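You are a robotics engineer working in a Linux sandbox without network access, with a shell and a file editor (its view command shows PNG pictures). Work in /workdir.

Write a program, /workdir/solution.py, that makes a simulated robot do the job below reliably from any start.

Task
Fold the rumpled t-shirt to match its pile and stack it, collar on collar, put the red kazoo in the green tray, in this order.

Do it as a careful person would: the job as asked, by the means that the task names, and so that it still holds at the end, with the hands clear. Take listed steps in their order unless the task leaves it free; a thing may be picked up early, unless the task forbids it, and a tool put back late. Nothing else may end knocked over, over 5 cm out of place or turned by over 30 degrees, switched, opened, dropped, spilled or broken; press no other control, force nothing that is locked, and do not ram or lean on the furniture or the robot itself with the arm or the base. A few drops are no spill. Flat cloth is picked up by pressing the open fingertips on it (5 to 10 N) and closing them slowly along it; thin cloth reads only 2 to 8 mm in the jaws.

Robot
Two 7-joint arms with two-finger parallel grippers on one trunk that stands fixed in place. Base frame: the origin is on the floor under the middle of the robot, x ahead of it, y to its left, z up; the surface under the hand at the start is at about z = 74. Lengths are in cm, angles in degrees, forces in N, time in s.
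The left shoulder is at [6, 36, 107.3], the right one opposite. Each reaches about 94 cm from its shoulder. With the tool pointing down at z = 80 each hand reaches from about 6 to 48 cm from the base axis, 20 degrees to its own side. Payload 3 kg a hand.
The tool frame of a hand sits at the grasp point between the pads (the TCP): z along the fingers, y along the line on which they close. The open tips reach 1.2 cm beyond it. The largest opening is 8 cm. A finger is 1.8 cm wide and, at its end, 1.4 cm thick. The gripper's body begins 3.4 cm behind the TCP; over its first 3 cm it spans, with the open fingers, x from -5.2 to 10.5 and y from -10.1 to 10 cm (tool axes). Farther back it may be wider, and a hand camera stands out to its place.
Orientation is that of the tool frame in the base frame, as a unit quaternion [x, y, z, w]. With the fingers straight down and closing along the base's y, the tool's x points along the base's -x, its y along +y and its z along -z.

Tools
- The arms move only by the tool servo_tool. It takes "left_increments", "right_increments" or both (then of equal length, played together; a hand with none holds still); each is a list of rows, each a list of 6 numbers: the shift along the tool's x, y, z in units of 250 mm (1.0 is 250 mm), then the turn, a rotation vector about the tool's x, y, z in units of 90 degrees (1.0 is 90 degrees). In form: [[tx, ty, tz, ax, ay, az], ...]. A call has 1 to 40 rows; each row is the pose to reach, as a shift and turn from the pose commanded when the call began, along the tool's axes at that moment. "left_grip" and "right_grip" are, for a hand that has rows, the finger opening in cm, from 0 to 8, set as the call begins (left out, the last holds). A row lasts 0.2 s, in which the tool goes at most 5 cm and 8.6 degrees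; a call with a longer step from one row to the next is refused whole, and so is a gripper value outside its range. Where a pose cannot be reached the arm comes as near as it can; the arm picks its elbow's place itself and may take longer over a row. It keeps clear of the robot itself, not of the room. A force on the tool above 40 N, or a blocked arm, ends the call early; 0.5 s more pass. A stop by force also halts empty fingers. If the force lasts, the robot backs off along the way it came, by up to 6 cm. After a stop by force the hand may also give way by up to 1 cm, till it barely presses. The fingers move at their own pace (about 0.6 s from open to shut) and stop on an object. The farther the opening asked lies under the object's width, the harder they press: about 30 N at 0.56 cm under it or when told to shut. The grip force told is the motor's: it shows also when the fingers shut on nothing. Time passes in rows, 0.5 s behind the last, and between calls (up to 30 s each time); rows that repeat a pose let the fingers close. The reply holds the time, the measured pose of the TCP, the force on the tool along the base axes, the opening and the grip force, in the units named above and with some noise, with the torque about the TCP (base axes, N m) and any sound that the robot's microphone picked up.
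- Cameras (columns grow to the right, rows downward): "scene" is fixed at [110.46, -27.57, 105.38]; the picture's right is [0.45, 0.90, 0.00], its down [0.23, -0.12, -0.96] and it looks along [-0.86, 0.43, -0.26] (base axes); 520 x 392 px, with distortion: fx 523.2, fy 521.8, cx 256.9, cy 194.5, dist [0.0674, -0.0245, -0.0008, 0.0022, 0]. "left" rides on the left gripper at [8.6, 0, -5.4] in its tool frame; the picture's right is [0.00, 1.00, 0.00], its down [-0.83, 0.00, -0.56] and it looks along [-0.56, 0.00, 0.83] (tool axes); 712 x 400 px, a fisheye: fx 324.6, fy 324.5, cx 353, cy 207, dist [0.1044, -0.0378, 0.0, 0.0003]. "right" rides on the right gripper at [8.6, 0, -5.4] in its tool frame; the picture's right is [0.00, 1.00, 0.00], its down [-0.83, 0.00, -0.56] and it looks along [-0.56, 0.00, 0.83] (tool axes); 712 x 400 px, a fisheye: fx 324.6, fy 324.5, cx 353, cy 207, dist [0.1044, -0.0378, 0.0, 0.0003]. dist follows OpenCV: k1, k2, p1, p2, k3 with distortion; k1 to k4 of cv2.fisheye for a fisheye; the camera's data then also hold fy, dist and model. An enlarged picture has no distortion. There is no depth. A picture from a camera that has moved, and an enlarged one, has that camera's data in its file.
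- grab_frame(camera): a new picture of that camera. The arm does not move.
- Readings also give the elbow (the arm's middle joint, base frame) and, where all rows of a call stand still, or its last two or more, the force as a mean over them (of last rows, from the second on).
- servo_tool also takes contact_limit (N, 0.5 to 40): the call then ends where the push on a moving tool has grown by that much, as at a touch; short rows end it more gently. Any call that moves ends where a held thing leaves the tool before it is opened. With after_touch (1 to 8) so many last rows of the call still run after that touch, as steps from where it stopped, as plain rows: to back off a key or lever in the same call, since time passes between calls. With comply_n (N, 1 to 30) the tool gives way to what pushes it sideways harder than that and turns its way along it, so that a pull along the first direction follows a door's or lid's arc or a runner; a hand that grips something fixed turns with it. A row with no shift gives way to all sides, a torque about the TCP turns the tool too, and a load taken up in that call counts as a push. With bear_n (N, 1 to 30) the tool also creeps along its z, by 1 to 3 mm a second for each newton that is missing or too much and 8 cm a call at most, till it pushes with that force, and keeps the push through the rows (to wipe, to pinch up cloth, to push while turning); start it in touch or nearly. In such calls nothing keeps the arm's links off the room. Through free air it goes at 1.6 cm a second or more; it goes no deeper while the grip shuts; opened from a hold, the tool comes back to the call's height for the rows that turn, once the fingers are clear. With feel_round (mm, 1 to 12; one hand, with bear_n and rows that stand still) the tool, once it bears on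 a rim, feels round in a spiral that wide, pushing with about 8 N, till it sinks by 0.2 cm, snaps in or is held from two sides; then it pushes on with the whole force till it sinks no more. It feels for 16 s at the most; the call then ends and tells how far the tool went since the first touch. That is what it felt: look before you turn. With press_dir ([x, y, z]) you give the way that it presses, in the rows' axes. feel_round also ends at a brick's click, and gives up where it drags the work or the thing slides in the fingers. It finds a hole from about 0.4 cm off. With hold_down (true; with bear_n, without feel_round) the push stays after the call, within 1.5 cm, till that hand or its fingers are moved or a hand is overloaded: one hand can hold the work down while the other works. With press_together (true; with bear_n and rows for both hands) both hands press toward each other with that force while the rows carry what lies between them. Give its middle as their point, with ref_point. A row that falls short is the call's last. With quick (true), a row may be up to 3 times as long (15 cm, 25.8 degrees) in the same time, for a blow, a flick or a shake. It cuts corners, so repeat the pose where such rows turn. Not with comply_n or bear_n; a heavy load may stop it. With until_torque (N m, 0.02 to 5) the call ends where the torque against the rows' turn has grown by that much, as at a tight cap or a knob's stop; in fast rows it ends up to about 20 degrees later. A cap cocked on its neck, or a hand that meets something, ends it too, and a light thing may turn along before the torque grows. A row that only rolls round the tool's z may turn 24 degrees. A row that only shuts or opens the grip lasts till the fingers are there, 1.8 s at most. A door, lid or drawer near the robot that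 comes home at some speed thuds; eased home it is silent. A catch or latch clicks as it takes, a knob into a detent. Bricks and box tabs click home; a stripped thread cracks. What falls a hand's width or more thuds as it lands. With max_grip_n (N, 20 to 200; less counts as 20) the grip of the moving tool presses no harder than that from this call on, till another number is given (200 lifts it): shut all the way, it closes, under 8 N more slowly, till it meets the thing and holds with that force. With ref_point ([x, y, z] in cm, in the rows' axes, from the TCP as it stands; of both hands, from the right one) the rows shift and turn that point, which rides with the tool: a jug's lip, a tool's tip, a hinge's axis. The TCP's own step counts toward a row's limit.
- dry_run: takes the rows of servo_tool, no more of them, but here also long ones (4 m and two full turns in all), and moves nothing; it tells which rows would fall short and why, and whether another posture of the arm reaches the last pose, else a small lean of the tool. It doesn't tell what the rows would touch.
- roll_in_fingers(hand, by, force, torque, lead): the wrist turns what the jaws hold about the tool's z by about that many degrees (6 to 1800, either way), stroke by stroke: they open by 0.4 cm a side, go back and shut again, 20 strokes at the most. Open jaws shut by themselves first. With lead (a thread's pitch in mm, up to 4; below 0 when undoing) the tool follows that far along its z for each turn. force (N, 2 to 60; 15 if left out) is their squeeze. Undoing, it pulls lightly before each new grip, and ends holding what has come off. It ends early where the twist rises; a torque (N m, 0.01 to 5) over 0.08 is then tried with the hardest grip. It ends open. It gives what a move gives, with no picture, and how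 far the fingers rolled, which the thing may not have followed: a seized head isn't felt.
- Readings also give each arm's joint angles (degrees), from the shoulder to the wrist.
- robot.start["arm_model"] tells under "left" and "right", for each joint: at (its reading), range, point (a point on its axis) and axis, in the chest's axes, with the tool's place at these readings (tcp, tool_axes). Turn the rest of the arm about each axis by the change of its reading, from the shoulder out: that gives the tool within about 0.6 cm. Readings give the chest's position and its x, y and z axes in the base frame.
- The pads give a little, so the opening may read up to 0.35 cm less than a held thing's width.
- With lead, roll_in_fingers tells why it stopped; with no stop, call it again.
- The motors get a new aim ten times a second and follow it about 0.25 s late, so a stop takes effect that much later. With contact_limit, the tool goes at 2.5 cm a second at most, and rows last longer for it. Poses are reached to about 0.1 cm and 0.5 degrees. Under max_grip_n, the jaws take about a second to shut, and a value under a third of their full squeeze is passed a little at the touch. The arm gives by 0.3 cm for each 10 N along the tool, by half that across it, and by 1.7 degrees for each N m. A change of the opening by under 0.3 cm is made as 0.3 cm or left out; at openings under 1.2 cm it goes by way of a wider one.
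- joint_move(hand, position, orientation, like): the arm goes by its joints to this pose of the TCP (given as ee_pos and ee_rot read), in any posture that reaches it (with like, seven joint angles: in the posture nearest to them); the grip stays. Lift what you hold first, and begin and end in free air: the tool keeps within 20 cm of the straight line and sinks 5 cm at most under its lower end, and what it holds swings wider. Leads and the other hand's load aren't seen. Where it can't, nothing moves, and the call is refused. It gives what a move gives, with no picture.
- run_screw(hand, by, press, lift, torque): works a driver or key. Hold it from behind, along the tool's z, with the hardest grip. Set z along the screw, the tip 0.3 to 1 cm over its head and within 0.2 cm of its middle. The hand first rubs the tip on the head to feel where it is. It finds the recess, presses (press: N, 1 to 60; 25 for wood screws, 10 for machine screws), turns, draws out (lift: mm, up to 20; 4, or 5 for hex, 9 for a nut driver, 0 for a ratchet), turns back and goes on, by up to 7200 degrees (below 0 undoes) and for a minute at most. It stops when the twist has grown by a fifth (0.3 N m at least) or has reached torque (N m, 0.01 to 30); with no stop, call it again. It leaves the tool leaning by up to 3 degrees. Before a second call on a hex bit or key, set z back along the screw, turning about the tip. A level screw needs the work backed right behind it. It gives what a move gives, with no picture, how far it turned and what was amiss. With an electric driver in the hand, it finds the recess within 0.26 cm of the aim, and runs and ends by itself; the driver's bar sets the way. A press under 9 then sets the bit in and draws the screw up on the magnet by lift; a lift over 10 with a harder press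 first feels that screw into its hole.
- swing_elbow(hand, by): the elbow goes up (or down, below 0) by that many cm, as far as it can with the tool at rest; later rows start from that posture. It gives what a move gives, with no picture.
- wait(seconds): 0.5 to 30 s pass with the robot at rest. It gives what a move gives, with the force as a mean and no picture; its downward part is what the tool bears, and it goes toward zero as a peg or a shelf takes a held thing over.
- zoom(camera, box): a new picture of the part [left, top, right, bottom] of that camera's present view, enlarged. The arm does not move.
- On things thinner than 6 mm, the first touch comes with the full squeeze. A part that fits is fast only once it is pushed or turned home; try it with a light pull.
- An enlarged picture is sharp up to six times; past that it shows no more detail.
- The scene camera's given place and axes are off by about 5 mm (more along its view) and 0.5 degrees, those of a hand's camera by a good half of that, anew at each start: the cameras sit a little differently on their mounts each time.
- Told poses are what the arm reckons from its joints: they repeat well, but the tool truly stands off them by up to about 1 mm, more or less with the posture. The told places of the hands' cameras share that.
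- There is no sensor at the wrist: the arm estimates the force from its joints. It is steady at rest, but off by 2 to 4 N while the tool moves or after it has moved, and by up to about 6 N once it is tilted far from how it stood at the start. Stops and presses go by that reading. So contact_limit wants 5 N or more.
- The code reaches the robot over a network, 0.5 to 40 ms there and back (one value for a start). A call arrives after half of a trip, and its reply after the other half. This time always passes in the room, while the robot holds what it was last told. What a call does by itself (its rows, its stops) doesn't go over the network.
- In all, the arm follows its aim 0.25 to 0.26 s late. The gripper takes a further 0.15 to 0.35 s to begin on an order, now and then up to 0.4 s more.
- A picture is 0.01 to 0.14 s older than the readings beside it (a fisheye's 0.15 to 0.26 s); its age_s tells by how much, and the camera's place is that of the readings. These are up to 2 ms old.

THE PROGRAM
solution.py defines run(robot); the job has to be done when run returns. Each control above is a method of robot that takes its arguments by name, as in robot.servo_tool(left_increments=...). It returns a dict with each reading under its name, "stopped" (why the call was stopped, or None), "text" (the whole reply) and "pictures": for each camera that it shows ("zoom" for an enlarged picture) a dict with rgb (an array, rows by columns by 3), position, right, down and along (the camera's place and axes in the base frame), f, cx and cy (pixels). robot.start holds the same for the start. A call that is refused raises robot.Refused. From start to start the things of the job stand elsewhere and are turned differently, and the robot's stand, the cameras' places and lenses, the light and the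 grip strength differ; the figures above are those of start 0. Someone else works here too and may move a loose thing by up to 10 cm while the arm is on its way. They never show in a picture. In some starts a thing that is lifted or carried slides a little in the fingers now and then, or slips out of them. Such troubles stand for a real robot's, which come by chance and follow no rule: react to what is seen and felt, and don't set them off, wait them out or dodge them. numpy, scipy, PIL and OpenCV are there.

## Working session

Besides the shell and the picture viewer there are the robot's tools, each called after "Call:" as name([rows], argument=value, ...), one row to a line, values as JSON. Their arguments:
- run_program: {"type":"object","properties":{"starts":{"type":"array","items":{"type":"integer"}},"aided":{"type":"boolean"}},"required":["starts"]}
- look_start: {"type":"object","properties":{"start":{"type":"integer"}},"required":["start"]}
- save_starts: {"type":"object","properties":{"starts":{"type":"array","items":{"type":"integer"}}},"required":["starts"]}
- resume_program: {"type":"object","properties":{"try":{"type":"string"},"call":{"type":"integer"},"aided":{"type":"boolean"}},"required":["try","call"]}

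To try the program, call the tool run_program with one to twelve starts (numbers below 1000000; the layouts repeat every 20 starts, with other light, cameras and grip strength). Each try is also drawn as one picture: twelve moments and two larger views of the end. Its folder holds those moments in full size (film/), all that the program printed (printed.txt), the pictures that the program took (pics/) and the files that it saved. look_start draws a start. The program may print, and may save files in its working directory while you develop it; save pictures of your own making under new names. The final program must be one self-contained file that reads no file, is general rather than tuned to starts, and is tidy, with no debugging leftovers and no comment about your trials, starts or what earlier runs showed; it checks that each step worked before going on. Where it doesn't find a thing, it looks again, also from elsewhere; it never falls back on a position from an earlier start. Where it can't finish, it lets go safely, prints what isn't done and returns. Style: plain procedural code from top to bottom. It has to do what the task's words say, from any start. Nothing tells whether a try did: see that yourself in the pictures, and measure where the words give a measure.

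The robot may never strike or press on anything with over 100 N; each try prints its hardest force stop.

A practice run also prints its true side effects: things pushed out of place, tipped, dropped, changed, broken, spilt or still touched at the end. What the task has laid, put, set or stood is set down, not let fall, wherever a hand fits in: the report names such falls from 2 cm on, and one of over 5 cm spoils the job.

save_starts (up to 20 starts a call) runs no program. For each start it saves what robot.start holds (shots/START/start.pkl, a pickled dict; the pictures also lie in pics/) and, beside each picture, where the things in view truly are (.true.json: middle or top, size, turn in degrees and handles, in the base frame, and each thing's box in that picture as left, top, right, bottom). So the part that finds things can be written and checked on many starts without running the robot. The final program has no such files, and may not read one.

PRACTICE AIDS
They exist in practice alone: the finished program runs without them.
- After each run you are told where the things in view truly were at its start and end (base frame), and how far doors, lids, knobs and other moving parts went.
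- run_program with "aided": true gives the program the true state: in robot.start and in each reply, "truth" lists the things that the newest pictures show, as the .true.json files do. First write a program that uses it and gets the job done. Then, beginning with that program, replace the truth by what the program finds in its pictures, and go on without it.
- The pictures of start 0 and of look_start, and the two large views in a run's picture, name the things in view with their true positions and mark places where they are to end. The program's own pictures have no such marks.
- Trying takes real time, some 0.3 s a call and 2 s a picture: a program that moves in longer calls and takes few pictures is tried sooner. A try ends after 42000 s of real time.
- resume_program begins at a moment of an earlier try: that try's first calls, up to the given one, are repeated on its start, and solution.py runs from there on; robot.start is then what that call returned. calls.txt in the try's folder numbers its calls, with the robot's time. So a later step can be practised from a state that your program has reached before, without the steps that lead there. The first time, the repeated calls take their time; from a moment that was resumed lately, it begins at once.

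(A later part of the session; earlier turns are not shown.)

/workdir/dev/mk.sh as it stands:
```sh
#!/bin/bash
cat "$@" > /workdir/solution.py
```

```bash
cd /workdir; ls; ls src dev runs; wc -l src/*; cat src/mk.sh; cat src/a_base.py
```

```text
dev
old
pics
runs
shots
solution.py
src
start0
dev:
e1.py
e2.py
e3.py
e4.py
e5.py
last.sh
lay.py
lib0.py
lib1.py
m_left.png
m_right.png
m_scene.png
mg.py
mk.sh
mock.py
mock0.py
mont.py
sheet.py
sheet2.py
states.pkl
t.png
t2.png
v1.py
v2.py
v3.py
v4.py
v5.py

runs:
002_start3
003_start0
004_start1
004_start2
004_start3
004_start8
005_start0
005_start1
005_start10
005_start11
005_start14
005_start2
005_start3
005_start4
005_start5
005_start6
005_start7
005_start8
006_start0
006_start1
006_start10
006_start11
006_start14
006_start2
006_start3
006_start4
006_start5
006_start6
006_start7
006_start8
007_start0
007_start12
007_start13
007_start14
007_start15
007_start16
007_start17
007_start18
007_start19
007_start2
007_start7
007_start9
008_start0
008_start1
008_start10
008_start11
008_start2
008_start3
008_start4
008_start5
008_start6
008_start7
008_start8
008_start9
009_start10
010_start10
011_start10
012_start10
013_start10
014_start0
014_start1
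014_start10
014_start11
014_start2
014_start3
014_start4
014_start5
014_start6
014_start7
014_start8
014_start9

src:
a_base.py
b_table.py
c_shirt.py
d_cloth.py
d_fold.py
d_stack.py
e_kazoo.py
f_run.py
hook.py
mk.sh
mkx.sh
probe.py
x0.py
x1.py
x2.py
xr.py
  300 src/a_base.py
  123 src/b_table.py
  173 src/c_shirt.py
  323 src/d_cloth.py
  162 src/d_fold.py
  140 src/d_stack.py
   94 src/e_kazoo.py
   29 src/f_run.py
   44 src/hook.py
    4 src/mk.sh
    2 src/mkx.sh
   33 src/probe.py
  113 src/x0.py
  115 src/x1.py
   50 src/x2.py
    9 src/xr.py
 1714 total
#!/bin/bash
# mk.sh dev : with the log hook; mk.sh : the final file
cd /workdir/src; F="a_base.py b_table.py c_shirt.py d_cloth.py d_fold.py d_stack.py e_kazoo.py f_run.py"
if [ "$1" = dev ]; then cat $F $2 hook.py > ../solution.py; else cat $F | grep -v -E '^\s*note\(|# dev$' > ../solution.py; fi
"""Fold the rumpled t-shirt, stack it on its pile, then put the red kazoo in the green tray.

Lengths are in cm and angles in degrees, in the base frame. A hand's pose is
[x, y, z, yaw, lean_x, lean_y]: with yaw 0 the fingers close along y, and the lean
is the level direction in which they point, as long as their angle from the vertical.
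"""
from contextlib import suppress
from itertools import islice, product

import cv2
import numpy as np
from scipy.interpolate import interp1d
from scipy.ndimage import gaussian_filter1d
from scipy.spatial import cKDTree
from scipy.spatial.transform import Rotation

TABLE = 74.0
HANDS = ("left", "right")
SIDE = {"left": 1, "right": -1}
SHOULDER = {"left": np.array([6, 36, 107.3]), "right": np.array([6, -36, 107.3])}
DOWN = Rotation.from_quat([0, 1, 0, 0])
NEAREST, REACH = 23.0, 68.0  # from the shoulder to the wrist

# Maps of the table have x down the rows and y along the columns.
CELL = 0.2
CORNER = np.array([12.0, -104.0])
GRID = np.stack(np.meshgrid(np.arange(450), np.arange(820), indexing="ij"), -1) * CELL + CORNER

now = {}  # the robot, its last reply, the poses it was sent to and what is known of the table


class Failed(Exception):
    """A step cannot be finished."""


# ---------------------------------------------------------------- geometry

def unit(angle):
    return np.array([np.cos(np.radians(angle)), np.sin(np.radians(angle))])


def heading(vector):
    return np.degrees(np.arctan2(vector[1], vector[0]))


def wrap(angle, period=360):
    return (angle + period / 2) % period - period / 2


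def length(vector):
    return np.linalg.norm(vector, axis=-1)


def across(vector):
    return np.array([-vector[1], vector[0]])


def turned(points, angle):
    return np.asarray(points, float) @ np.array([unit(angle), across(unit(angle))])


def frame(pose):
    lean = Rotation.from_rotvec([pose[5], -pose[4], 0], degrees=True)
    return lean * Rotation.from_euler("z", pose[3], degrees=True) * DOWN


def rectangle(middle, angle, long, wide):
    return middle + turned(np.array([[1, 1], [1, -1], [-1, -1], [-1, 1]]) * [long / 2, wide / 2], angle)


def mirrored(point, origin, normal):
    return point - 2 * ((point - origin) @ normal) * normal


def wrist_distance(hand, pose):
    angle = np.radians(length(pose[4:]))
    fingers = np.append(np.radians(pose[4:]) * np.sinc(angle / np.pi), -np.cos(angle))
    arm = pose[:3] - 20.7 * fingers - SHOULDER[hand]
    along = arm @ fingers
    return np.hypot(along, np.sqrt(max(arm @ arm - along ** 2, 0)) - 8.8)


def in_reach(hand, pose, farthest=REACH):
    """The pose, leaning away from the shoulder or toward it as much as it takes to get there."""
    pose = np.array(pose, float)
    outward = unit(heading(pose[:3] - SHOULDER[hand]))
    while wrist_distance(hand, pose) > farthest and pose[4:] @ outward < 45:
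        pose[4:] += outward
    while wrist_distance(hand, pose) < NEAREST and pose[4:] @ outward > -45:
        pose[4:] -= outward
    return pose


def pose_at(hand, place, z, yaw, lean=(0, 0)):
    return in_reach(hand, [*place, z, yaw, *lean])


def middle_yaw(hand, place):
    """The yaw in the middle of the wrist's range, which goes 164 degrees either way."""
    return heading(place - SHOULDER[hand][:2]) - 45 * SIDE[hand]


def easy_yaw(hand, place, yaw, period=180):
    """Of the yaws that close the fingers alike, the one nearest to the middle of the wrist's range."""
    return middle_yaw(hand, place) + wrap(yaw - middle_yaw(hand, place), period)


# ---------------------------------------------------------------- moving

def measured(hand, near_yaw):
    rotation = Rotation.from_quat(now["reply"][hand + "_ee_rot"])
    fingers = rotation.apply([0, 0, 1])
    lean = unit(heading(fingers)) * np.degrees(np.arccos(np.clip(-fingers[2], -1, 1)))
    spin = frame([0, 0, 0, near_yaw, *lean]).inv() * rotation
    yaw = near_yaw - spin.as_rotvec(degrees=True)[2]
    return np.concatenate([now["reply"][hand + "_ee_pos"], [yaw], lean])


def gap(hand):
    return now["reply"][hand + "_finger_gap"]


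def increments(paths):
    """The rows for the robot that take each hand from where it is through its poses."""
    orders = {}
    for hand, poses in paths.items():
        back = frame(now[hand]).inv()
        orders[hand + "_increments"] = [
            [*back.apply(pose[:3] - now[hand][:3]) / 25, *(back * frame(pose)).as_rotvec(degrees=True) / 90]
            for pose in poses]
    return orders


def reachable(paths):
    return "short" not in now["robot"].dry_run(**increments(paths))["text"]


def rows_along(paths, steps):
    """The hands' poses, row by row, on the straight ways between their way points."""
    rows = [np.array([now[hand] for hand in paths])]
    for goals, step in zip(zip(*paths.values()), steps):
        line = np.linspace(rows[-1], goals, 13)
        line[1:] = [[in_reach(hand, pose, REACH + 2) for hand, pose in zip(paths, poses)] for poses in line[1:]]
        legs = np.diff(line, axis=0)
        effort = np.maximum(length(legs[..., :3]) / step, length(legs[..., 3:]) / (20 if step > 5 else 7.6))
        total = np.append(0, np.cumsum(effort.max(1) + 1e-6))
        count = max(1, int(np.ceil(total[-1] - 0.01)))
        rows += list(interp1d(total, line, axis=0)(np.linspace(0, total[-1], count + 1)[1:]))
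    return np.array(rows[1:])


def move(paths, steps, grip=None, pressing=False, **options):
    """Take each hand through its way points, at so many cm a row; tell whether they got there."""
    steps = np.broadcast_to(steps, len(next(iter(paths.values()))))
    rows = rows_along(paths, steps)
    if max(steps) > 5:
        options["quick"] = True
    if grip is not None:
        options.update({hand + "_grip": grip for hand in paths})
    while len(rows):
        part = rows[:40]
        now["reply"] = now["robot"].servo_tool(**increments(dict(zip(paths, part.swapaxes(0, 1)))), **options)
        errors = np.array([[measured(hand, pose[3]) - pose for hand, pose in zip(paths, row)] for row in part])
        misses = np.maximum(length(errors[..., :3]), length(errors[..., 3:]) / 3.5)
        last = np.flatnonzero(misses.max(1) <= max(misses.max(1).min(), 1.5))[-1]
        for hand, pose, error, miss in zip(paths, part[last], errors[last], misses[last]):
            exact = last == len(part) - 1 and not now["reply"]["stopped"] and miss < (1.0 if pressing else 0.35)
            now[hand] = pose if exact else pose + error
        if now["reply"]["stopped"] or misses[last].max() > 1.5:
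            return False
        rows = rows_along({hand: rows[last + 1:, index] for index, hand in enumerate(paths)},
                          [9 if max(steps) > 5 else 4.9] * len(rows))
    return True


def raised(hand, by):
    return now[hand] + [0, 0, by, 0, 0, 0]


def rest_pose(hand):
    return pose_at(hand, [40, 38 * SIDE[hand]], 108, -30 * SIDE[hand])


def travel(goals, grip=8):
    """Take empty hands up and over to their goals, by their joints where the straight way is barred."""
    if move({hand: [raised(hand, max(0, TABLE + 16 - now[hand][2]))] + [goal] * 3 for hand, goal in goals.items()},
            9, grip=grip):
        return
    for hand, goal in goals.items():
        up = raised(hand, max(0, TABLE + 20 - now[hand][2]))
        if not move({hand: [up] + [goal] * 3}, 9) and now[hand][2] > TABLE + 12:
            with suppress(now["robot"].Refused):
                now["reply"] = now["robot"].joint_move(
                    hand=hand, position=goal[:3].tolist(), orientation=frame(goal).as_quat().tolist(),
                    like=list(now["robot"].start[hand + "_joint angles"]))
                now[hand] = measured(hand, goal[3])


# ---------------------------------------------------------------- seeing

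def project(picture, points):
    offset = np.asarray(points, np.float32) - np.float32(picture["position"])
    x, y, z = (offset @ np.float32(picture[axis]) for axis in ("right", "down", "along"))
    if picture.get("model") == "fisheye":
        radius = np.hypot(x, y) + 1e-6
        angle = np.arctan2(radius, z)
        scale = angle * np.polyval([*picture["dist"][::-1], 1], angle ** 2) / radius
        scale = np.where(angle < 1.2, scale, 1e4)
    else:
        scale = 1 / np.maximum(z, 1e-3)
    return np.stack([picture["f"] * x * scale + picture["cx"],
                     picture.get("fy", picture["f"]) * y * scale + picture["cy"]], -1).astype(np.float32)


def from_above(picture, z, grid=GRID):
    """The picture as a map of the level plane at z, with the grey table's colour as 1."""
    pixels = picture["rgb"][::4, ::4].reshape(-1, 3).astype(np.float32)
    grey = pixels[(pixels.min(1) > 0.62 * pixels.max(1)) & (pixels.max(1) > 45)]
    white = np.median(grey, 0) if len(grey) else np.float32([110] * 3)
    image = cv2.GaussianBlur(picture["rgb"].astype(np.float32), (0, 0), 0.6) / white
    spots = project(picture, np.dstack([grid, np.full(grid.shape[:2], z)]))
    return cv2.remap(image, spots, None, cv2.INTER_LINEAR)


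def coloured(image, name):
    red, green, blue = np.moveaxis(image, -1, 0)
    warm = (green - blue) / np.maximum(red - blue, 1e-3)  # 0 is red, 1 is yellow
    if name == "orange":
        return (red > 0.2) & (warm > 0.26) & (green < 0.69 * red) & (blue < 0.42 * red)
    if name == "red":
        return (red > 0.3) & (abs(warm) < 0.24) & (np.maximum(green, blue) < 0.68 * red)
    if name == "green":
        return (green > 0.15) & (np.maximum(red, blue) < 0.8 * green)
    if name == "blue":
        return (blue > 0.25) & (np.maximum(red, green) < 0.76 * blue)
    return (image.min(-1) > 0.75 * image.max(-1)) & (image.min(-1) > 0.4)


def grown(mask, by):
    """The mask widened by so many cm, or narrowed if that is negative."""
    if by < 0:
        return ~grown(~mask, -by)
    return cv2.distanceTransform((~mask).astype(np.uint8), cv2.DIST_L2, 5) * CELL <= by


def patches(mask, least):
    """The mask's patches of at least so many square cm, largest first and with their holes filled."""
    contours = cv2.findContours(mask.astype(np.uint8), cv2.RETR_EXTERNAL, cv2.CHAIN_APPROX_NONE)[0]
    contours = [contour for contour in contours if cv2.contourArea(contour) * CELL ** 2 >= least]
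    contours.sort(key=cv2.contourArea, reverse=True)
    return [cv2.drawContours(np.zeros(mask.shape, np.uint8), [contour], -1, 1, -1) > 0 for contour in contours]


def polygon(points):
    cells = np.round((np.asarray(points) - CORNER)[:, ::-1] / CELL).astype(np.int32)
    return cv2.fillPoly(np.zeros(GRID.shape[:2], np.uint8), [cells], 1) > 0


def hull(points):
    return cv2.convexHull(np.float32(points))[:, 0]


def at(image, points):
    cells = np.round((np.asarray(points) - CORNER) / CELL).astype(int)
    cells = np.clip(cells, 0, np.array(image.shape[:2]) - 1)
    return image[cells[..., 0], cells[..., 1]]


def box(mask):
    """Middle, length, width and long direction of the smallest rectangle round a patch."""
    middle, (first, second), angle = cv2.minAreaRect(np.float32(GRID[mask]))
    return np.array(middle), max(first, second), min(first, second), angle + 90 * (second > first)


def view_pose(hand, place, height, yaw=0, lean=28):
    """Where the hand holds its camera so high over a place, or as little aslant as its reach allows."""
    for slant in range(0, 41, 2):
        pose = np.concatenate([[0, 0, 0, yaw], (slant - lean) * unit(yaw)])
        up, back = height * unit(slant)
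        pose[:3] = np.append(place - back * unit(yaw), TABLE + up) - frame(pose).apply([8.6, 0, -5.4])
        if wrist_distance(hand, pose) < REACH:
            break
    return pose


def snap(hand, region=None):
    """A picture from this hand's camera, enlarged to the given points if there are any."""
    if region is None:
        return now["robot"].grab_frame(camera=hand)["pictures"][hand]
    pose, lens = now[hand], now["robot"].start["pictures"][hand]
    axes = frame(pose).apply([[8.6, 0, -5.4], [0, 1, 0], [-0.83, 0, -0.56], [-0.56, 0, 0.83]])
    camera = dict(lens, position=pose[:3] + axes[0], right=axes[1], down=axes[2], along=axes[3])
    spots = project(camera, np.column_stack([region, np.full(len(region), TABLE)]))
    limits = np.clip([spots.min(0), spots.max(0)], 0, lens["rgb"].shape[1::-1])
    return now["robot"].zoom(camera=hand, box=[int(value) for value in limits.ravel()])["pictures"]["zoom"]


def look(hand, place, height, yaw=0):
    travel({hand: view_pose(hand, place, height, yaw)})
    return snap(hand)
```

```bash
cd /workdir; cat src/b_table.py src/c_shirt.py
```

```text
# ---------------------------------------------------------------- the table

def table_top(picture, image):
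    """The rectangle round the grey top, leaving out the part of the picture that shows the fingers."""
    spots = (project(picture, np.dstack([GRID, np.full(GRID.shape[:2], TABLE)]))
             - [picture["cx"], picture["cy"]]) / picture["f"]
    fingers = (spots[..., 1] > 0.22) & (abs(spots[..., 0]) > 0.27)
    grey = patches(grown(coloured(image, "grey") & ~fingers, -1.0), 500)
    if not grey:
        return np.zeros_like(fingers)
    return grown(polygon(cv2.boxPoints(cv2.minAreaRect(np.float32(GRID[grey[0]])))), 0.6)


def things_of(image, colour):
    """The patches that may be the green tray or a kazoo, joined across small gaps such as a kazoo's cap."""
    mask = coloured(image, colour) & grown(now["table"], -1.0)
    for shirt in patches(grown(coloured(image, "orange") & now["table"], 0.4), 60):
        mask &= ~grown(shirt, 0.4)
    solid = grown(grown(mask, -0.25), 0.45) & mask
    found = patches(grown(grown(solid, 2.5), -2.45) | solid, 40 if colour == "green" else 6)
    return [patch for patch in found if colour == "green" or 6 < box(patch)[1] < 16 and box(patch)[2] < 6]


def squareness(mask):
    _, long, wide, _ = box(mask)
    return mask.sum() * CELL ** 2 / (long * wide)


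def white_label(picture, z, region):
    """Where the white middle of the print lies on the plane at z, or None."""
    image = from_above(picture, z)
    dark = grown(grown((image[..., 0] < 0.6 * np.median(image[region, 0])) & region, 0.4), -0.4)
    for disc in patches(dark, 14):
        label = grown(disc, -1.2) & (image[..., 2] > 0.55)
        if label.sum() * CELL ** 2 > 0.8:
            return GRID[label].mean(0)
    return None


def read_print(picture, z, region):
    """The print's middle and the direction from its lettering up to the collar, or None."""
    label = white_label(picture, z, region)
    if label is None:
        return None
    text = np.array([[x, y] for x in np.arange(-6.7, -4.6, 0.25) for y in np.arange(-4.5, 4.6, 0.25)])
    angles = np.arange(-180, 180)
    shade = from_above(picture, z, label + np.array([turned(text, angle) for angle in angles]))[..., 0].mean(1)
    return label, angles[gaussian_filter1d(shade, 4, mode="wrap").argmin()]


def survey():
    """Find the table, the pile, the rumpled shirt and the things to keep clear of."""
    for place in ([47, -15], [54, -34], [47, 4], [60, -20]):
        travel({"left": rest_pose("left"), "right": view_pose("right", place, 62, lean=22)})
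        picture = snap("right")
        image = from_above(picture, TABLE)
        now["table"] = table_top(picture, image)
        shirts = sorted(patches(coloured(image, "orange") & now["table"], 150), key=squareness)
        things = [things_of(image, colour) for colour in ("green", "red", "blue")]
        if len(shirts) >= 2 and things[0] and things[1]:
            now["things"] = grown(np.any(sum(things, []), 0), 0.3)
            now["shirt"] = GRID[shirts[0]].mean(0)
            return picture, shirts[-1]
    raise Failed("the shirt, its pile, the kazoo and the tray were not all found")


def pile_height(first, second, region):
    """The height at which two pictures agree on the place of the top shirt's print, or None."""
    spots = [white_label(picture, TABLE, region) for picture in (first, second)]
    if spots[0] is None or spots[1] is None:
        return None
    slopes = [(spot - picture["position"][:2]) / (picture["position"][2] - TABLE)
              for spot, picture in zip(spots, (first, second))]
    change = slopes[0] - slopes[1]
    return TABLE + (spots[0] - spots[1]) @ change / (change @ change)


def note_room():
    """Map how far each place lies from the pile and the other things, and inside the table's edge."""
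    for name, free in (("room", ~(now["board"] | now["things"])), ("inside", now["table"])):
        ins, outs = (cv2.distanceTransform(side.astype(np.uint8), cv2.DIST_L2, 5) for side in (free, ~free))
        now[name] = (ins - outs) * CELL


def note_things(picture):
    """Keep clear of the tray and the kazoos also where they have been moved to."""
    image = from_above(picture, TABLE + 1)
    for colour in ("green", "red", "blue"):
        for patch in things_of(image, colour)[:1]:
            if (patch & ~grown(now["things"], 1.5)).sum() * CELL ** 2 > 4:
                now["things"] |= patch
                note("  MOVED", colour, GRID[patch].mean(0))
                note_room()


def read_pile(picture, top, near):
    """Note the top shirt's place, size and collar direction; tell whether it was seen."""
    mask = coloured(from_above(picture, top - 1), "orange") & now["table"]
    found = [patch for patch in patches(grown(grown(mask, -0.6), 0.6), 250) if squareness(patch) > 0.85]
    if not found:
        return False
    patch = min(found, key=lambda patch: length(GRID[patch].mean(0) - near))
    middle, long, wide, angle = box(patch)
    printed = read_print(picture, top, patch)
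    if printed is None or length(middle - near) > 14:
        return False
    angle = printed[1] + wrap(angle - printed[1], 90)
    now["pile"] = {"middle": middle, "angle": angle, "long": long, "wide": wide, "top": top, "label": printed[0]}
    now["board"] = polygon(rectangle(middle, angle, long + 3, wide + 3))
    note_room()
    return True


def find_pile(overview, patch):
    near = GRID[patch].mean(0)
    for shift, height in (([0, 0], 38), ([-3, -4], 44), ([4, -2], 34)):
        picture = look("right", near + shift, height)
        top = pile_height(overview, picture, grown(patch, 3))
        if top is not None and TABLE + 1 < top < TABLE + 12 and read_pile(picture, top, near):
            return
    raise Failed("the pile could not be measured")


# ---------------------------------------------------------------- the shirt in a picture

# Half of the flat shirt: across from its middle, and up from its hem.
HEM, CUFF, COLLAR, PRINT = np.array([[14.6, 0], [24.3, 30.2], [0, 41.5], [0, 29.7]])
EDGE = [[0, 0], HEM, [14.8, 23.8], [18.6, 22.4], CUFF, [13.7, 37.6], [6.3, 41.5], [3.5, 40.6], [0, 40.3]]
SEAMS = [[[0, 1.1], [14, 1.1]], [[17.9, 23.2], [23.2, 30.5]],
         [[14.6, 24.2], [12.6, 27.5], [11.9, 31.5], [12.4, 35], [13.4, 37.2]],
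         [[6, 40.3], [3.3, 39], [0, 38.6]]]
OUTLINE = np.vstack([EDGE, np.array(EDGE)[-2:0:-1] * [-1, 1]])


def samples(lines):
    """Points 1.5 cm apart along lines on both halves of the shirt, and the normals there."""
    points, normals = [], []
    for line in lines:
        for start, end in zip(np.array(line[:-1], float), np.array(line[1:], float)):
            count = max(1, round(length(end - start) / 1.5))
            points += [start + (end - start) * (k + 0.5) / count for k in range(count)]
            normals += [-across(end - start) / length(end - start)] * count
    return [np.vstack([half, np.array(half) * [-1, 1]]) for half in (points, normals)]


def contour_of(mask):
    """The points round a patch and the outward normals there."""
    contour = max(cv2.findContours(mask.astype(np.uint8), cv2.RETR_EXTERNAL, cv2.CHAIN_APPROX_NONE)[0], key=len)
    points = contour[:, 0, ::-1] * CELL + CORNER
    tangents = gaussian_filter1d(points, 4, axis=0, order=1, mode="wrap")
    normals = tangents[:, ::-1] * [1, -1] / np.maximum(length(tangents), 1e-6)[:, None]
    if (normals * (points - points.mean(0))).sum() < 0:
        normals = -normals
    return points, normals


def dark_lines(picture, mask, z):
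    """Points on the thin dark lines of stitching and creases, and the normals there."""
    low, high = GRID[mask].min(0), GRID[mask].max(0)
    grid = np.stack(np.meshgrid(*(np.arange(a, b, 0.1) for a, b in zip(low, high)), indexing="ij"), -1)
    image = from_above(picture, z, grid)
    shade = cv2.GaussianBlur(np.log(image[..., 0] + 0.05), (0, 0), 1.1)
    xx, xy, yy = (cv2.Sobel(shade, -1, columns, 2 - columns) for columns in range(3))
    ridge = (xx + yy) / 2 + np.hypot((xx - yy) / 2, xy)
    cloth = at(grown(mask, -0.5), grid) & (cv2.blur(image[..., 0], (9, 9)) > 0.68 * np.median(image[at(mask, grid), 0]))
    lines = cloth & (ridge > max(0.05, 3.2 * np.percentile(ridge[cloth], 70)))
    angles = np.arctan2(2 * xy[lines], (xx - yy)[lines])[::2] / 2
    if len(angles) == 0:
        return CORNER[None], np.eye(2)[:1]
    return grid[lines][::2], np.column_stack([np.cos(angles), np.sin(angles)])


def placed(fit, points):
    """Points of the flat shirt, where a fit puts them on the table."""
    return np.asarray(points, float) @ fit[:2] + fit[2]


def doubled(normals):
    """Normals with their angles doubled, so that opposite ones become equal."""
    return np.column_stack([normals[:, 0] ** 2 - normals[:, 1] ** 2, 2 * normals[:, 0] * normals[:, 1]])


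def rough_fits(mask, features, label):
    """The few places and turns at which the flat shirt's edges and seams meet the most of what is seen."""
    middle = GRID[mask].mean(0)
    cells = np.stack(np.meshgrid(*[np.arange(-56, 57)] * 2, indexing="ij"), -1) + middle
    near = []
    for (points, normals), period in zip(features, (360, 180)):
        maps = []
        for angle in range(0, 360, 15):
            chosen = points[abs(wrap(heading(normals.T) - angle, period)) < 20]
            empty = np.ones(cells.shape[:2], np.uint8)
            empty[tuple(np.clip(np.round(chosen - middle).astype(int) + 56, 0, 112).T)] = 0
            maps.append(np.exp(-np.minimum(cv2.distanceTransform(empty, cv2.DIST_L2, 3), 9) ** 2 / 3.5))
        near.append(maps)
    covered = at(mask, cells).astype(np.float32)
    printed = np.zeros_like(covered) if label is None else np.exp(-length(cells - label) ** 2 / 12)
    body = np.array([[u, v] for u in range(-12, 13, 6) for v in range(3, 40, 6)])
    found = []
    for angle in range(0, 360, 6):
        terms = [(covered, point, 0.5) for point in body] + [(printed, PRINT, 20)]
        for maps, (points, normals), weight in zip(near, PATTERN, (1.0, 0.7)):
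            bins = np.round((heading(normals.T) + angle) / 15).astype(int) % 24
            terms += [(maps[index], point, weight) for index, point in zip(bins, points)]
        offsets = np.round(turned([term[1] - [0, 22] for term in terms], angle)).astype(int) + 31
        score = sum(weight * image[i:i + 51, j:j + 51] for (image, _, weight), (i, j) in zip(terms, offsets))
        shift = np.array(np.unravel_index(score.argmax(), score.shape)) - 25
        found.append((score.max(), angle, middle + shift - turned([0, 22], angle)))
    fits = []
    for _, angle, origin in sorted(found, key=lambda item: -item[0]):
        if all(abs(wrap(angle - heading(fit[0]))) > 15 for fit in fits) and len(fits) < 4:
            fits.append(np.vstack([turned(np.eye(2), angle), origin]))
    return fits


def refined(fit, features, pattern):
    """The fit drawn onto the nearest like edges and seams, with a little stretch; and how well each point meets."""
    trees = [cKDTree(np.column_stack([points, 4 * kind(normals)]))
             for (points, normals), kind in zip(features, (np.asarray, lambda n: doubled(n) / 2))]
    for reach in (2.5, 2.5, 2, 2, 1.5, 1.5, 1.2, 1.2):
        rows, goals, meets = [], [], []
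        for tree, (points, normals), kind in zip(trees, pattern, (np.asarray, lambda n: doubled(n) / 2)):
            normals = normals @ fit[:2]
            distance, index = tree.query(np.column_stack([placed(fit, points), 4 * kind(normals)]))
            meets.append(np.exp(-(distance / reach) ** 2 / 2))
            weighted = normals * np.sqrt(meets[-1])[:, None]
            rows.append(np.column_stack([points[:, :1] * weighted, points[:, 1:] * weighted, weighted]))
            goals.append((tree.data[index, :2] * weighted).sum(1))
        rigid = turned(np.eye(2), heading(fit[0] - across(fit[1]))).ravel()
        rows += [25 * np.eye(6)[:4], 0.1 * np.eye(6)[4:]]
        goals += [25 * rigid, 0.1 * fit[2]]
        fit = np.linalg.lstsq(np.vstack(rows), np.concatenate(goals), rcond=None)[0].reshape(3, 2)
    return fit, meets


PATTERN = [samples([EDGE]), samples(SEAMS)]


def read_shirt(picture, mask):
    """Fit the flat shirt to what is seen of it, and tell whether its front is up."""
    z = TABLE + 0.4
    features = [contour_of(mask), dark_lines(picture, mask, z)]
    label = white_label(picture, z, mask)
    best = None
    for fit in rough_fits(mask, features, label):
        fit, meets = refined(fit, features, PATTERN)
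        flat = polygon(placed(fit, OUTLINE))
        overlap = (flat & mask).sum() / (flat | mask).sum()
        score = meets[0].sum() + 0.7 * meets[1].sum() + 30 * overlap
        if label is not None:
            score += 20 * np.exp(-length(placed(fit, PRINT) - label) ** 2 / 12)
        if best is None or score > best["score"]:
            best = {"fit": fit, "score": score, "overlap": overlap, "meets": meets}
    image = from_above(picture, z)
    chest = mask & (length(GRID - placed(best["fit"], PRINT - [0, 1.5])) < 7)
    ink = grown(grown(chest & (image[..., 0] < 0.55 * np.median(image[mask, 0])), -0.25), 0.25)
    return dict(best, mask=mask, features=features, front=ink.sum() * CELL ** 2 > 6)


def shirt_mask(picture, near):
    """The orange patch near a place, apart from what the pile covers in this picture."""
    pile, eye = now["pile"], picture["position"]
    foot = rectangle(pile["middle"], pile["angle"], pile["long"] + 2, pile["wide"] + 2)
    top = eye[:2] + (foot - eye[:2]) * (eye[2] - TABLE) / (eye[2] - pile["top"])
    mask = coloured(from_above(picture, TABLE + 0.4), "orange") & grown(now["table"], 3)
    mask = grown(grown(mask & ~polygon(hull(np.vstack([foot, top]))), -0.3), 0.3)
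    found = patches(grown(grown(mask, 0.5), -0.5) | mask, 25)
    if not found:
        return None
    return max(found, key=lambda patch: patch.sum() / (1 + (length(GRID[patch].mean(0) - near) / 20) ** 2))


def see_shirt(size=31, height=62):
    """Look down on the whole shirt with the right hand, with the left one out of the way."""
    best = None
    elsewhere = [[48, -15], [56, -40], [48, 10], [68, -15]]
    for _ in range(5):
        near = np.array(now["shirt"], float)
        travel({"left": rest_pose("left"), "right": view_pose("right", near, height, lean=22)})
        picture = snap("right", rectangle(near, 0, 2 * size, 2 * size))
        mask = shirt_mask(picture, near)
        if mask is None:
            now["shirt"], size, height = (elsewhere or [near]).pop(0), 40, 62
            continue
        best = picture, mask
        low, high = GRID[mask].min(0), GRID[mask].max(0)
        now["shirt"] = (low + high) / 2
        if (abs(np.array([low, high]) - near) < [min(size, 0.47 * height) - 1, size - 1]).all() or size > 33:
            break
        size, height = max(size + 2, 31), 62
    if best is None:
        raise Failed("the shirt was not found")
    note_things(best[0])
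    return best
```

```bash
cd /workdir; cat src/d_cloth.py
```

```text
# ---------------------------------------------------------------- handling cloth

# The underside of the gripper's body and of its camera, in the tool's frame.
BODY = np.array([[x, y, -3.4] for x in (-2.6, 0, 2.6) for y in np.linspace(-10.5, 10.5, 11)]
                + [[x, y, -3.6] for x in (7, 9, 10.8) for y in (-2.2, 0, 2.2)])


def clearance(pose, on_pile):
    """How far the gripper's body stays over the table and what stands on it."""
    points = pose[:3] + frame(pose).apply(BODY)
    floor = TABLE + 2.7 * at(now["things"], points[:, :2])
    if not on_pile:
        floor = np.where(at(now["board"], points[:, :2]), now["pile"]["top"], floor)
    return (points[:, 2] - floor).min()


def pinch_poses(hand, place, yaw, turn=0, z=TABLE + 1.3, freedom=90):
    """Poses for a pinch with both fingertips level, best first; the wrist can go on by the turn."""
    middle = middle_yaw(hand, place)
    found = []
    for offset in [angle for angle in (0, 15, -15, 30, -30, 50, -50, 70, -70, 90) if abs(angle) <= freedom]:
        for flip in (0, 180):
            spin = middle + wrap(yaw + offset + flip - middle)
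            strain = max(abs(spin - middle), abs(spin + turn - middle))
            for lean in (0, 10, -10, 20, -20, 30, -30):
                pose = np.concatenate([place, [z + 0.004 * abs(lean), spin], lean * unit(spin)])
                if strain < 150 and NEAREST < wrist_distance(hand, pose) < REACH + 1.5:
                    found.append((abs(offset) + 0.7 * abs(lean) + 0.1 * strain + 0.4 * max(strain - 110, 0), pose))
    found.sort(key=lambda item: item[0])
    return list(islice((pose for _, pose in found if clearance(pose, z > TABLE + 4) > 0.4), 3))


def approach(hand, pose):
    above = pose_at(hand, pose[:2], pose[2] + 13, pose[3], pose[4:])
    return [above] + [pose + [0, 0, height, 0, 0, 0] for height in (3.2, 1.0, 0)]


def choose(options, then=None):
    """The best pinch pose for each hand with which the arms get there, and on along a given way."""
    for poses in sorted(product(*(enumerate(poses) for poses in options.values())),
                        key=lambda pairs: sum(rank for rank, _ in pairs))[:6]:
        poses = dict(zip(options, (pose for _, pose in poses)))
        onward = then(poses) if then else {hand: [] for hand in poses}
        if reachable({hand: approach(hand, pose)[::3] + onward[hand] for hand, pose in poses.items()}):
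            return poses
    return None


def holding(hand):
    return 0.1 < gap(hand) < 2.5


def pinch(poses, width=4.0, thick=False):
    """Press the open fingertips on the cloth, close them and lift a little; tell whether all hold."""
    paths = {hand: approach(hand, pose) for hand, pose in poses.items()}
    arrived = move({hand: path + path[-1:] for hand, path in paths.items()}, [9, 4.8, 2.2, 0.5, 1],
                   grip=width, pressing=True)
    if not arrived and any(now[hand][2] > pose[2] + 4 for hand, pose in poses.items()):
        return False
    if thick:
        move({hand: [now[hand]] * 3 for hand in poses}, 1, bear_n=8)
    elif arrived:
        force = {hand: now["reply"][hand + "_ft_force"][2] for hand in poses}
        if not all(4 < value < 16 for value in force.values()):
            move({hand: [raised(hand, np.clip((value - 8) * 0.03, -0.2, 0.6))] for hand, value in force.items()},
                 1, pressing=True)
    move({hand: [now[hand], raised(hand, 0.5), raised(hand, 1.5)] for hand in poses}, [1, 0.5, 1], grip=0)
    return all(holding(hand) for hand in poses)


def let_go(strokes, width=3.0):
    """Open, stroke the pinched tuft flat and rise."""
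    move({hand: [now[hand]] + [now[hand] + [*stroke, height, 0, 0, 0] for height in (0, 5)]
          for hand, stroke in strokes.items()}, [1, 2, 2.5], grip=width)


def put_down():
    """Lay down whatever the hands still hold, clear of the other things, and let go."""
    held = [hand for hand in HANDS if holding(hand)]
    high = [hand for hand in held if now[hand][2] > TABLE + 10]
    if len(high) == 1:
        hand, other = high[0], HANDS[high[0] == "left"]
        move({other: [raised(other, max(0, TABLE + 20 - now[other][2])), rest_pose(other)]}, 8, grip=4)
        _, origin, angle = best_place([0], rectangle(0, 0, 36, 20), [(hand, [-16, 0]), (hand, [16, 0])])
        yaw = easy_yaw(hand, origin, now[hand][3], 360)
        move({hand: [pose_at(hand, origin + [16, 0], TABLE + 48, yaw), pose_at(hand, origin - [16, 0], TABLE + 4, yaw)]}, 4.8)
        now["shirt"] = origin
    elif high:
        move({hand: [pose_at(hand, now[hand][:2], max(TABLE + 4, floor_at(now[hand][:2]) + 4), now[hand][3])]
              for hand in high}, 4.8)
    if held:
        let_go({hand: [0, 0] for hand in held}, 5)


def floor_at(place):
    return now["pile"]["top"] if at(grown(now["board"], 10), place) else TABLE


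def best_place(angles, cloth, stops, swept=None, in_air=()):
    """Where and how turned cloth lies clear on the table, with the hands' stops in reach: cost, origin, angle."""
    origins = GRID[50:380:7, 200:640:7].reshape(-1, 2)
    best = (np.inf,)
    for angle in angles:
        spots = origins[:, None] + turned(cloth, angle)
        cost = (2 * np.maximum(4.5 - at(now["room"], spots).min(1), 0) ** 2
                + 1.5 * np.maximum(2.5 - at(now["inside"], spots).min(1), 0) ** 2)
        if swept is not None:
            cost += np.maximum(3 - at(now["room"], origins[:, None] + turned(swept, angle)).min(1), 0) ** 2
        for weight, points in ((0.5, stops), (0.08, in_air)):
            for hand, point in points:
                distance = length(origins + turned(point, angle) - SHOULDER[hand][:2])
                cost += weight * (np.maximum(distance - 74, 0) ** 2 + 2 * np.maximum(30 - distance, 0) ** 2)
                cost += 0.0005 * (distance - 52) ** 2
        cost += 0.002 * (angle - np.mean(angles)) ** 2
        if cost.min() < best[0]:
            best = (cost.min(), origins[cost.argmin()], angle)
    return best


def tip_near(edge, place, outward, within=7):
    """The most outstanding point of an outline near a place, or None."""
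    close = edge[length(edge - place) < within]
    if len(close) == 0:
        return None
    return close[np.argmax((close - place) @ outward - 0.3 * length(close - place))]


def inset(mask, tip, by):
    """The point so far from a tip toward the cloth behind it."""
    cloth = GRID[mask]
    return tip + by * unit(heading(cloth[length(cloth - tip) < 4].mean(0) - tip))


def workable(mask):
    """The part of the shirt on which the fingers can come down."""
    free = mask & (now["room"] > 2.5) & (now["inside"] > 0.8)
    return (patches(free, 10) or [mask])[0]


def corners_of(shirt, side):
    """The hem corner and the cuff's tip of one side: where to pinch each, and how far it lies from its place."""
    mask = workable(shirt["mask"])
    edge = contour_of(mask)[0]
    found = []
    for corner, outward in ((HEM, [0.7, -0.7]), (CUFF, [1, 0.1])):
        place = placed(shirt["fit"], corner * [side, 1])
        tip = tip_near(edge, place, np.multiply(outward, [side, 1]) @ shirt["fit"][:2], 11)
        found.append((None, 99) if tip is None else (inset(mask, tip, 2.1), length(tip - place)))
    return found


# ---------------------------------------------------------------- spreading the shirt

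def pair_poses(middle, angle, half, z, yaws):
    return {hand: pose_at(hand, middle + turned([0, SIDE[hand] * half], angle), z, yaws[hand] + angle)
            for hand in HANDS}


def pair_of(places):
    """Middle, turn from the y axis and half length of the line between the hands' places."""
    line = places["left"][:2] - places["right"][:2]
    return (places["left"][:2] + places["right"][:2]) / 2, wrap(heading(line) - 90), length(line) / 2


def plan_lay(cloth, stops, half, sides):
    """Plan to lay cloth given across and along the line between the hands, trailing to one of the sides."""
    depth = cloth[:, 0].max()
    plans = []
    for side in sides:
        flip = [side, 1]
        ends = [(hand, [0, SIDE[hand] * half]) for hand in HANDS]
        starts = [(hand, [side * (depth + 6), SIDE[hand] * half]) for hand in HANDS]
        cost, middle, angle = best_place(range(-40, 41, 8), cloth * flip,
                                         ends + [(hand, np.multiply(point, flip)) for hand, point in stops],
                                         (cloth + [6, 0]) * flip, starts)
        plans.append((cost, {"middle": middle, "angle": angle, "side": side, "depth": depth, "half": half,
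                             "centre": middle + turned([side * depth / 2, 0], angle)}))
    return min(plans, key=lambda item: item[0])[1]


def lay_out(plan, longest):
    """Lift the shirt by both hands till it hangs free, stretch it gently and draw it out flat on the table."""
    middle, angle, half = pair_of(now)
    yaws = {hand: now[hand][3] - angle for hand in HANDS}
    trail = plan["side"] * unit(plan["angle"])
    top = TABLE + plan["depth"] + 6
    run = plan["depth"] + 14
    while run > 20:
        poses = pair_poses(plan["middle"] + run * trail, plan["angle"], longest / 2, top, yaws)
        if all(length(pose[4:]) < 32 and length(pose[:2] - SHOULDER[hand][:2]) > 26 and pose[0] > 24
               for hand, pose in poses.items()):
            break
        run -= 1
    start = plan["middle"] + run * trail
    half = min(half, longest / 2 - 3) - 0.5
    way = [pair_poses(middle + (start - middle) * part, angle + (plan["angle"] - angle) * turn, half, z, yaws)
           for part, turn, z in ((0, 0, TABLE + 9), (0.3, 0.5, top - 16), (0.7, 1, top), (1, 1, top))]
    if not move({hand: [poses[hand] for poses in way] for hand in HANDS}, [3, 6, 6, 4]):
        return False
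    taut = pair_poses(start, plan["angle"], longest / 2, top, yaws)
    move({hand: [pose] for hand, pose in taut.items()}, 0.5, contact_limit=5)
    if not all(holding(hand) for hand in HANDS):
        return False
    half = pair_of(now)[2] - 1.3
    last = min(half, plan["half"] + 1)
    way = [pair_poses(plan["middle"] + back * trail, plan["angle"], span, z, yaws)
           for back, span, z in ((run, half, top - 1), (7, half, TABLE + 7.5), (0, last, TABLE + 2.8))]
    now["shirt"] = plan["centre"]
    if not move({hand: [poses[hand] for poses in way] for hand in HANDS}, [1, 4.8, 3]):
        return False
    let_go({hand: -3 * trail for hand in HANDS}, 3.5)
    return True


def loose_tip(shirt, spent):
    """Where to pinch a tip of the shirt that is sharp, far out and has stitching near it."""
    mask = workable(shirt["mask"])
    cloth = GRID[mask]
    tips = hull(cloth)
    lines, body = cKDTree(shirt["features"][1][0]), cKDTree(cloth)
    sharp = 1 - body.query_ball_point(tips, 4, return_length=True) * CELL ** 2 / 25
    score = 2 * sharp + length(tips - cloth.mean(0)) / 20 - 0.25 * np.minimum(lines.query(tips)[0], 4)
    for side in (1, -1):
        score += 0.7 * np.exp(-length(tips - placed(shirt["fit"], HEM * [side, 1])) ** 2 / 10)
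    for place in spent:
        score -= 2 * np.exp(-length(tips - place) ** 2 / 50)
    for tip in tips[np.argsort(-score)]:
        place = inset(mask, tip, 1.9)
        yield place, heading(place - tip) - 90


def hang_and_spread(shirt, spent):
    """Hang the shirt from one tip, take the point that hangs lowest as well, and lay it out between the two."""
    for place, yaw in islice(loose_tip(shirt, spent), 0, 12, 2):
        poses = choose({"right": pinch_poses("right", place, yaw)})
        if poses:
            break
    else:
        return False
    spent.append(place)
    if not pinch(poses):
        return False
    spent.clear()
    line = np.array([[x, y] for x in (-18, -9, 0, 9) for y in (-7, 7)] + [[-23, 0], [21, 0]])
    _, middle, angle = best_place(range(-60, -19, 8), line, [("left", [-20, 0]), ("left", [-4, 0]), ("right", [21, 0])])
    along = unit(angle)
    yaw = easy_yaw("right", middle, angle)
    turn = yaw - now["right"][3]
    start = middle - 23 * along
    way = [raised("right", 6), pose_at("right", (place + middle) / 2, TABLE + 30, yaw - turn / 2),
           pose_at("right", start + 4 * along, TABLE + 54, yaw), pose_at("right", start, TABLE + 54, yaw),
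           pose_at("right", start, TABLE + 51, yaw), pose_at("right", middle + 21 * along, TABLE + 8, yaw)]
    now["shirt"] = middle
    if not move({"right": way}, [3, 8, 8, 2, 1.5, 4.8]) or not holding("right"):
        return False
    view = view_pose("left", middle - 17 * along + [0, 4], 38, -30, lean=22)
    move({"left": [view] * 3}, 9, grip=8)
    mask = shirt_mask(snap("left"), middle - 10 * along)
    if mask is None:
        return False
    mask = workable(mask)
    edge = contour_of(mask)[0]
    place = inset(mask, edge[np.argmax(length(edge - now["right"][:2]) * ((edge - now["right"][:2]) @ along < 0))], 2.1)
    _, angle, half = pair_of({"left": place, "right": now["right"]})
    poses = choose({"left": pinch_poses("left", place, angle + 90, -angle)})
    if not poses or not pinch(poses):
        return False
    half = min(half + 3, 21)
    cloth = np.array([[x, k * (half + 3 - 0.4 * x)] for x in (0, 10, 20, 30) for k in (-1, 0, 1)])
    plan = plan_lay(cloth, [(hand, [22, 0]) for hand in HANDS], half, (1, -1))
    laid = lay_out(plan, 52)
    spent.append(now["right"][:2])
    return laid


def spread_by_side(shirt, side):
    """Take the shirt by one side's hem corner and cuff, and lay it flat on its front."""
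    (hem, _), (cuff, _) = corners_of(shirt, side)
    sleeve_hand = "left" if (cuff - hem) @ unit(heading(hem + cuff - [12, 0]) / 2 + 90) > 0 else "right"
    hem_hand = HANDS[sleeve_hand == "left"]
    places = {sleeve_hand: cuff, hem_hand: hem}
    middle, angle, _ = pair_of(places)
    held = np.array([HEM + [-1.5, 1.5], CUFF - [2.1, 0.2]])
    along = unit(heading(held[1] - held[0]))
    axes = np.array([across(along), along * SIDE[sleeve_hand]]).T
    cloth = (np.vstack([OUTLINE, PATTERN[0][0][::3]]) - held.mean(0)) @ axes
    others = (held * [-1, 1] - held.mean(0)) @ axes
    trailing = np.sign((placed(shirt["fit"], [0, 20]) - middle) @ unit(angle)) * (-1 if shirt["front"] else 1)
    plan = plan_lay(cloth, zip((hem_hand, sleeve_hand), others), length(held[1] - held[0]) / 2, [trailing])
    poses = choose({hand: pinch_poses(hand, place, angle + 90, plan["angle"] - angle) for hand, place in places.items()})
    return bool(poses) and pinch(poses) and lay_out(plan, 38)


def flat_enough(shirt):
    """Whether the shirt lies open on its front, with all four corners out."""
    misses = [miss for side in (1, -1) for _, miss in corners_of(shirt, side)]
    edge = shirt["features"][0][0]
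    flat = polygon(placed(shirt["fit"], OUTLINE))
    middle = polygon(placed(shirt["fit"], [[-10, 1.5], [10, 1.5], [10, 38], [-10, 38]]))
    note("  flat?", np.round(misses, 1), "overlap %.2f" % shirt["overlap"], "front", shirt["front"], "score %.0f" % shirt["score"], "missing %.0f" % ((middle & ~shirt["mask"]).sum() * CELL ** 2), "out", (~at(grown(flat, 3), edge)).sum())
    return (not shirt["front"] and shirt["overlap"] > 0.88 and max(misses) < 4.5
            and (middle & ~shirt["mask"]).sum() * CELL ** 2 < 6 and at(grown(flat, 3), edge).all())


def spread(passes):
    """Work on the shirt until it lies flat on its front, for as long as there are passes left."""
    spent, vain, before = [], 0, 0
    while not flat_enough(shirt := read_shirt(*see_shirt())):
        if next(passes, None) is None:
            raise Failed("the shirt could not be spread flat")
        misses = {side: [miss for _, miss in corners_of(shirt, side)] for side in (1, -1)}
        side = min(misses, key=lambda side: misses[side][0] + 0.6 * misses[side][1])
        vain = vain + 1 if shirt["overlap"] < before + 0.03 else 0
        before = shirt["overlap"]
        if shirt["score"] > 58 and shirt["overlap"] > 0.42 and misses[side][0] < 7 and misses[side][1] < 10 and vain < 2:
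            done = spread_by_side(shirt, side)
        else:
            done, vain, before = hang_and_spread(shirt, spent), 0, 0
        if not done:
            put_down()
    return shirt
```

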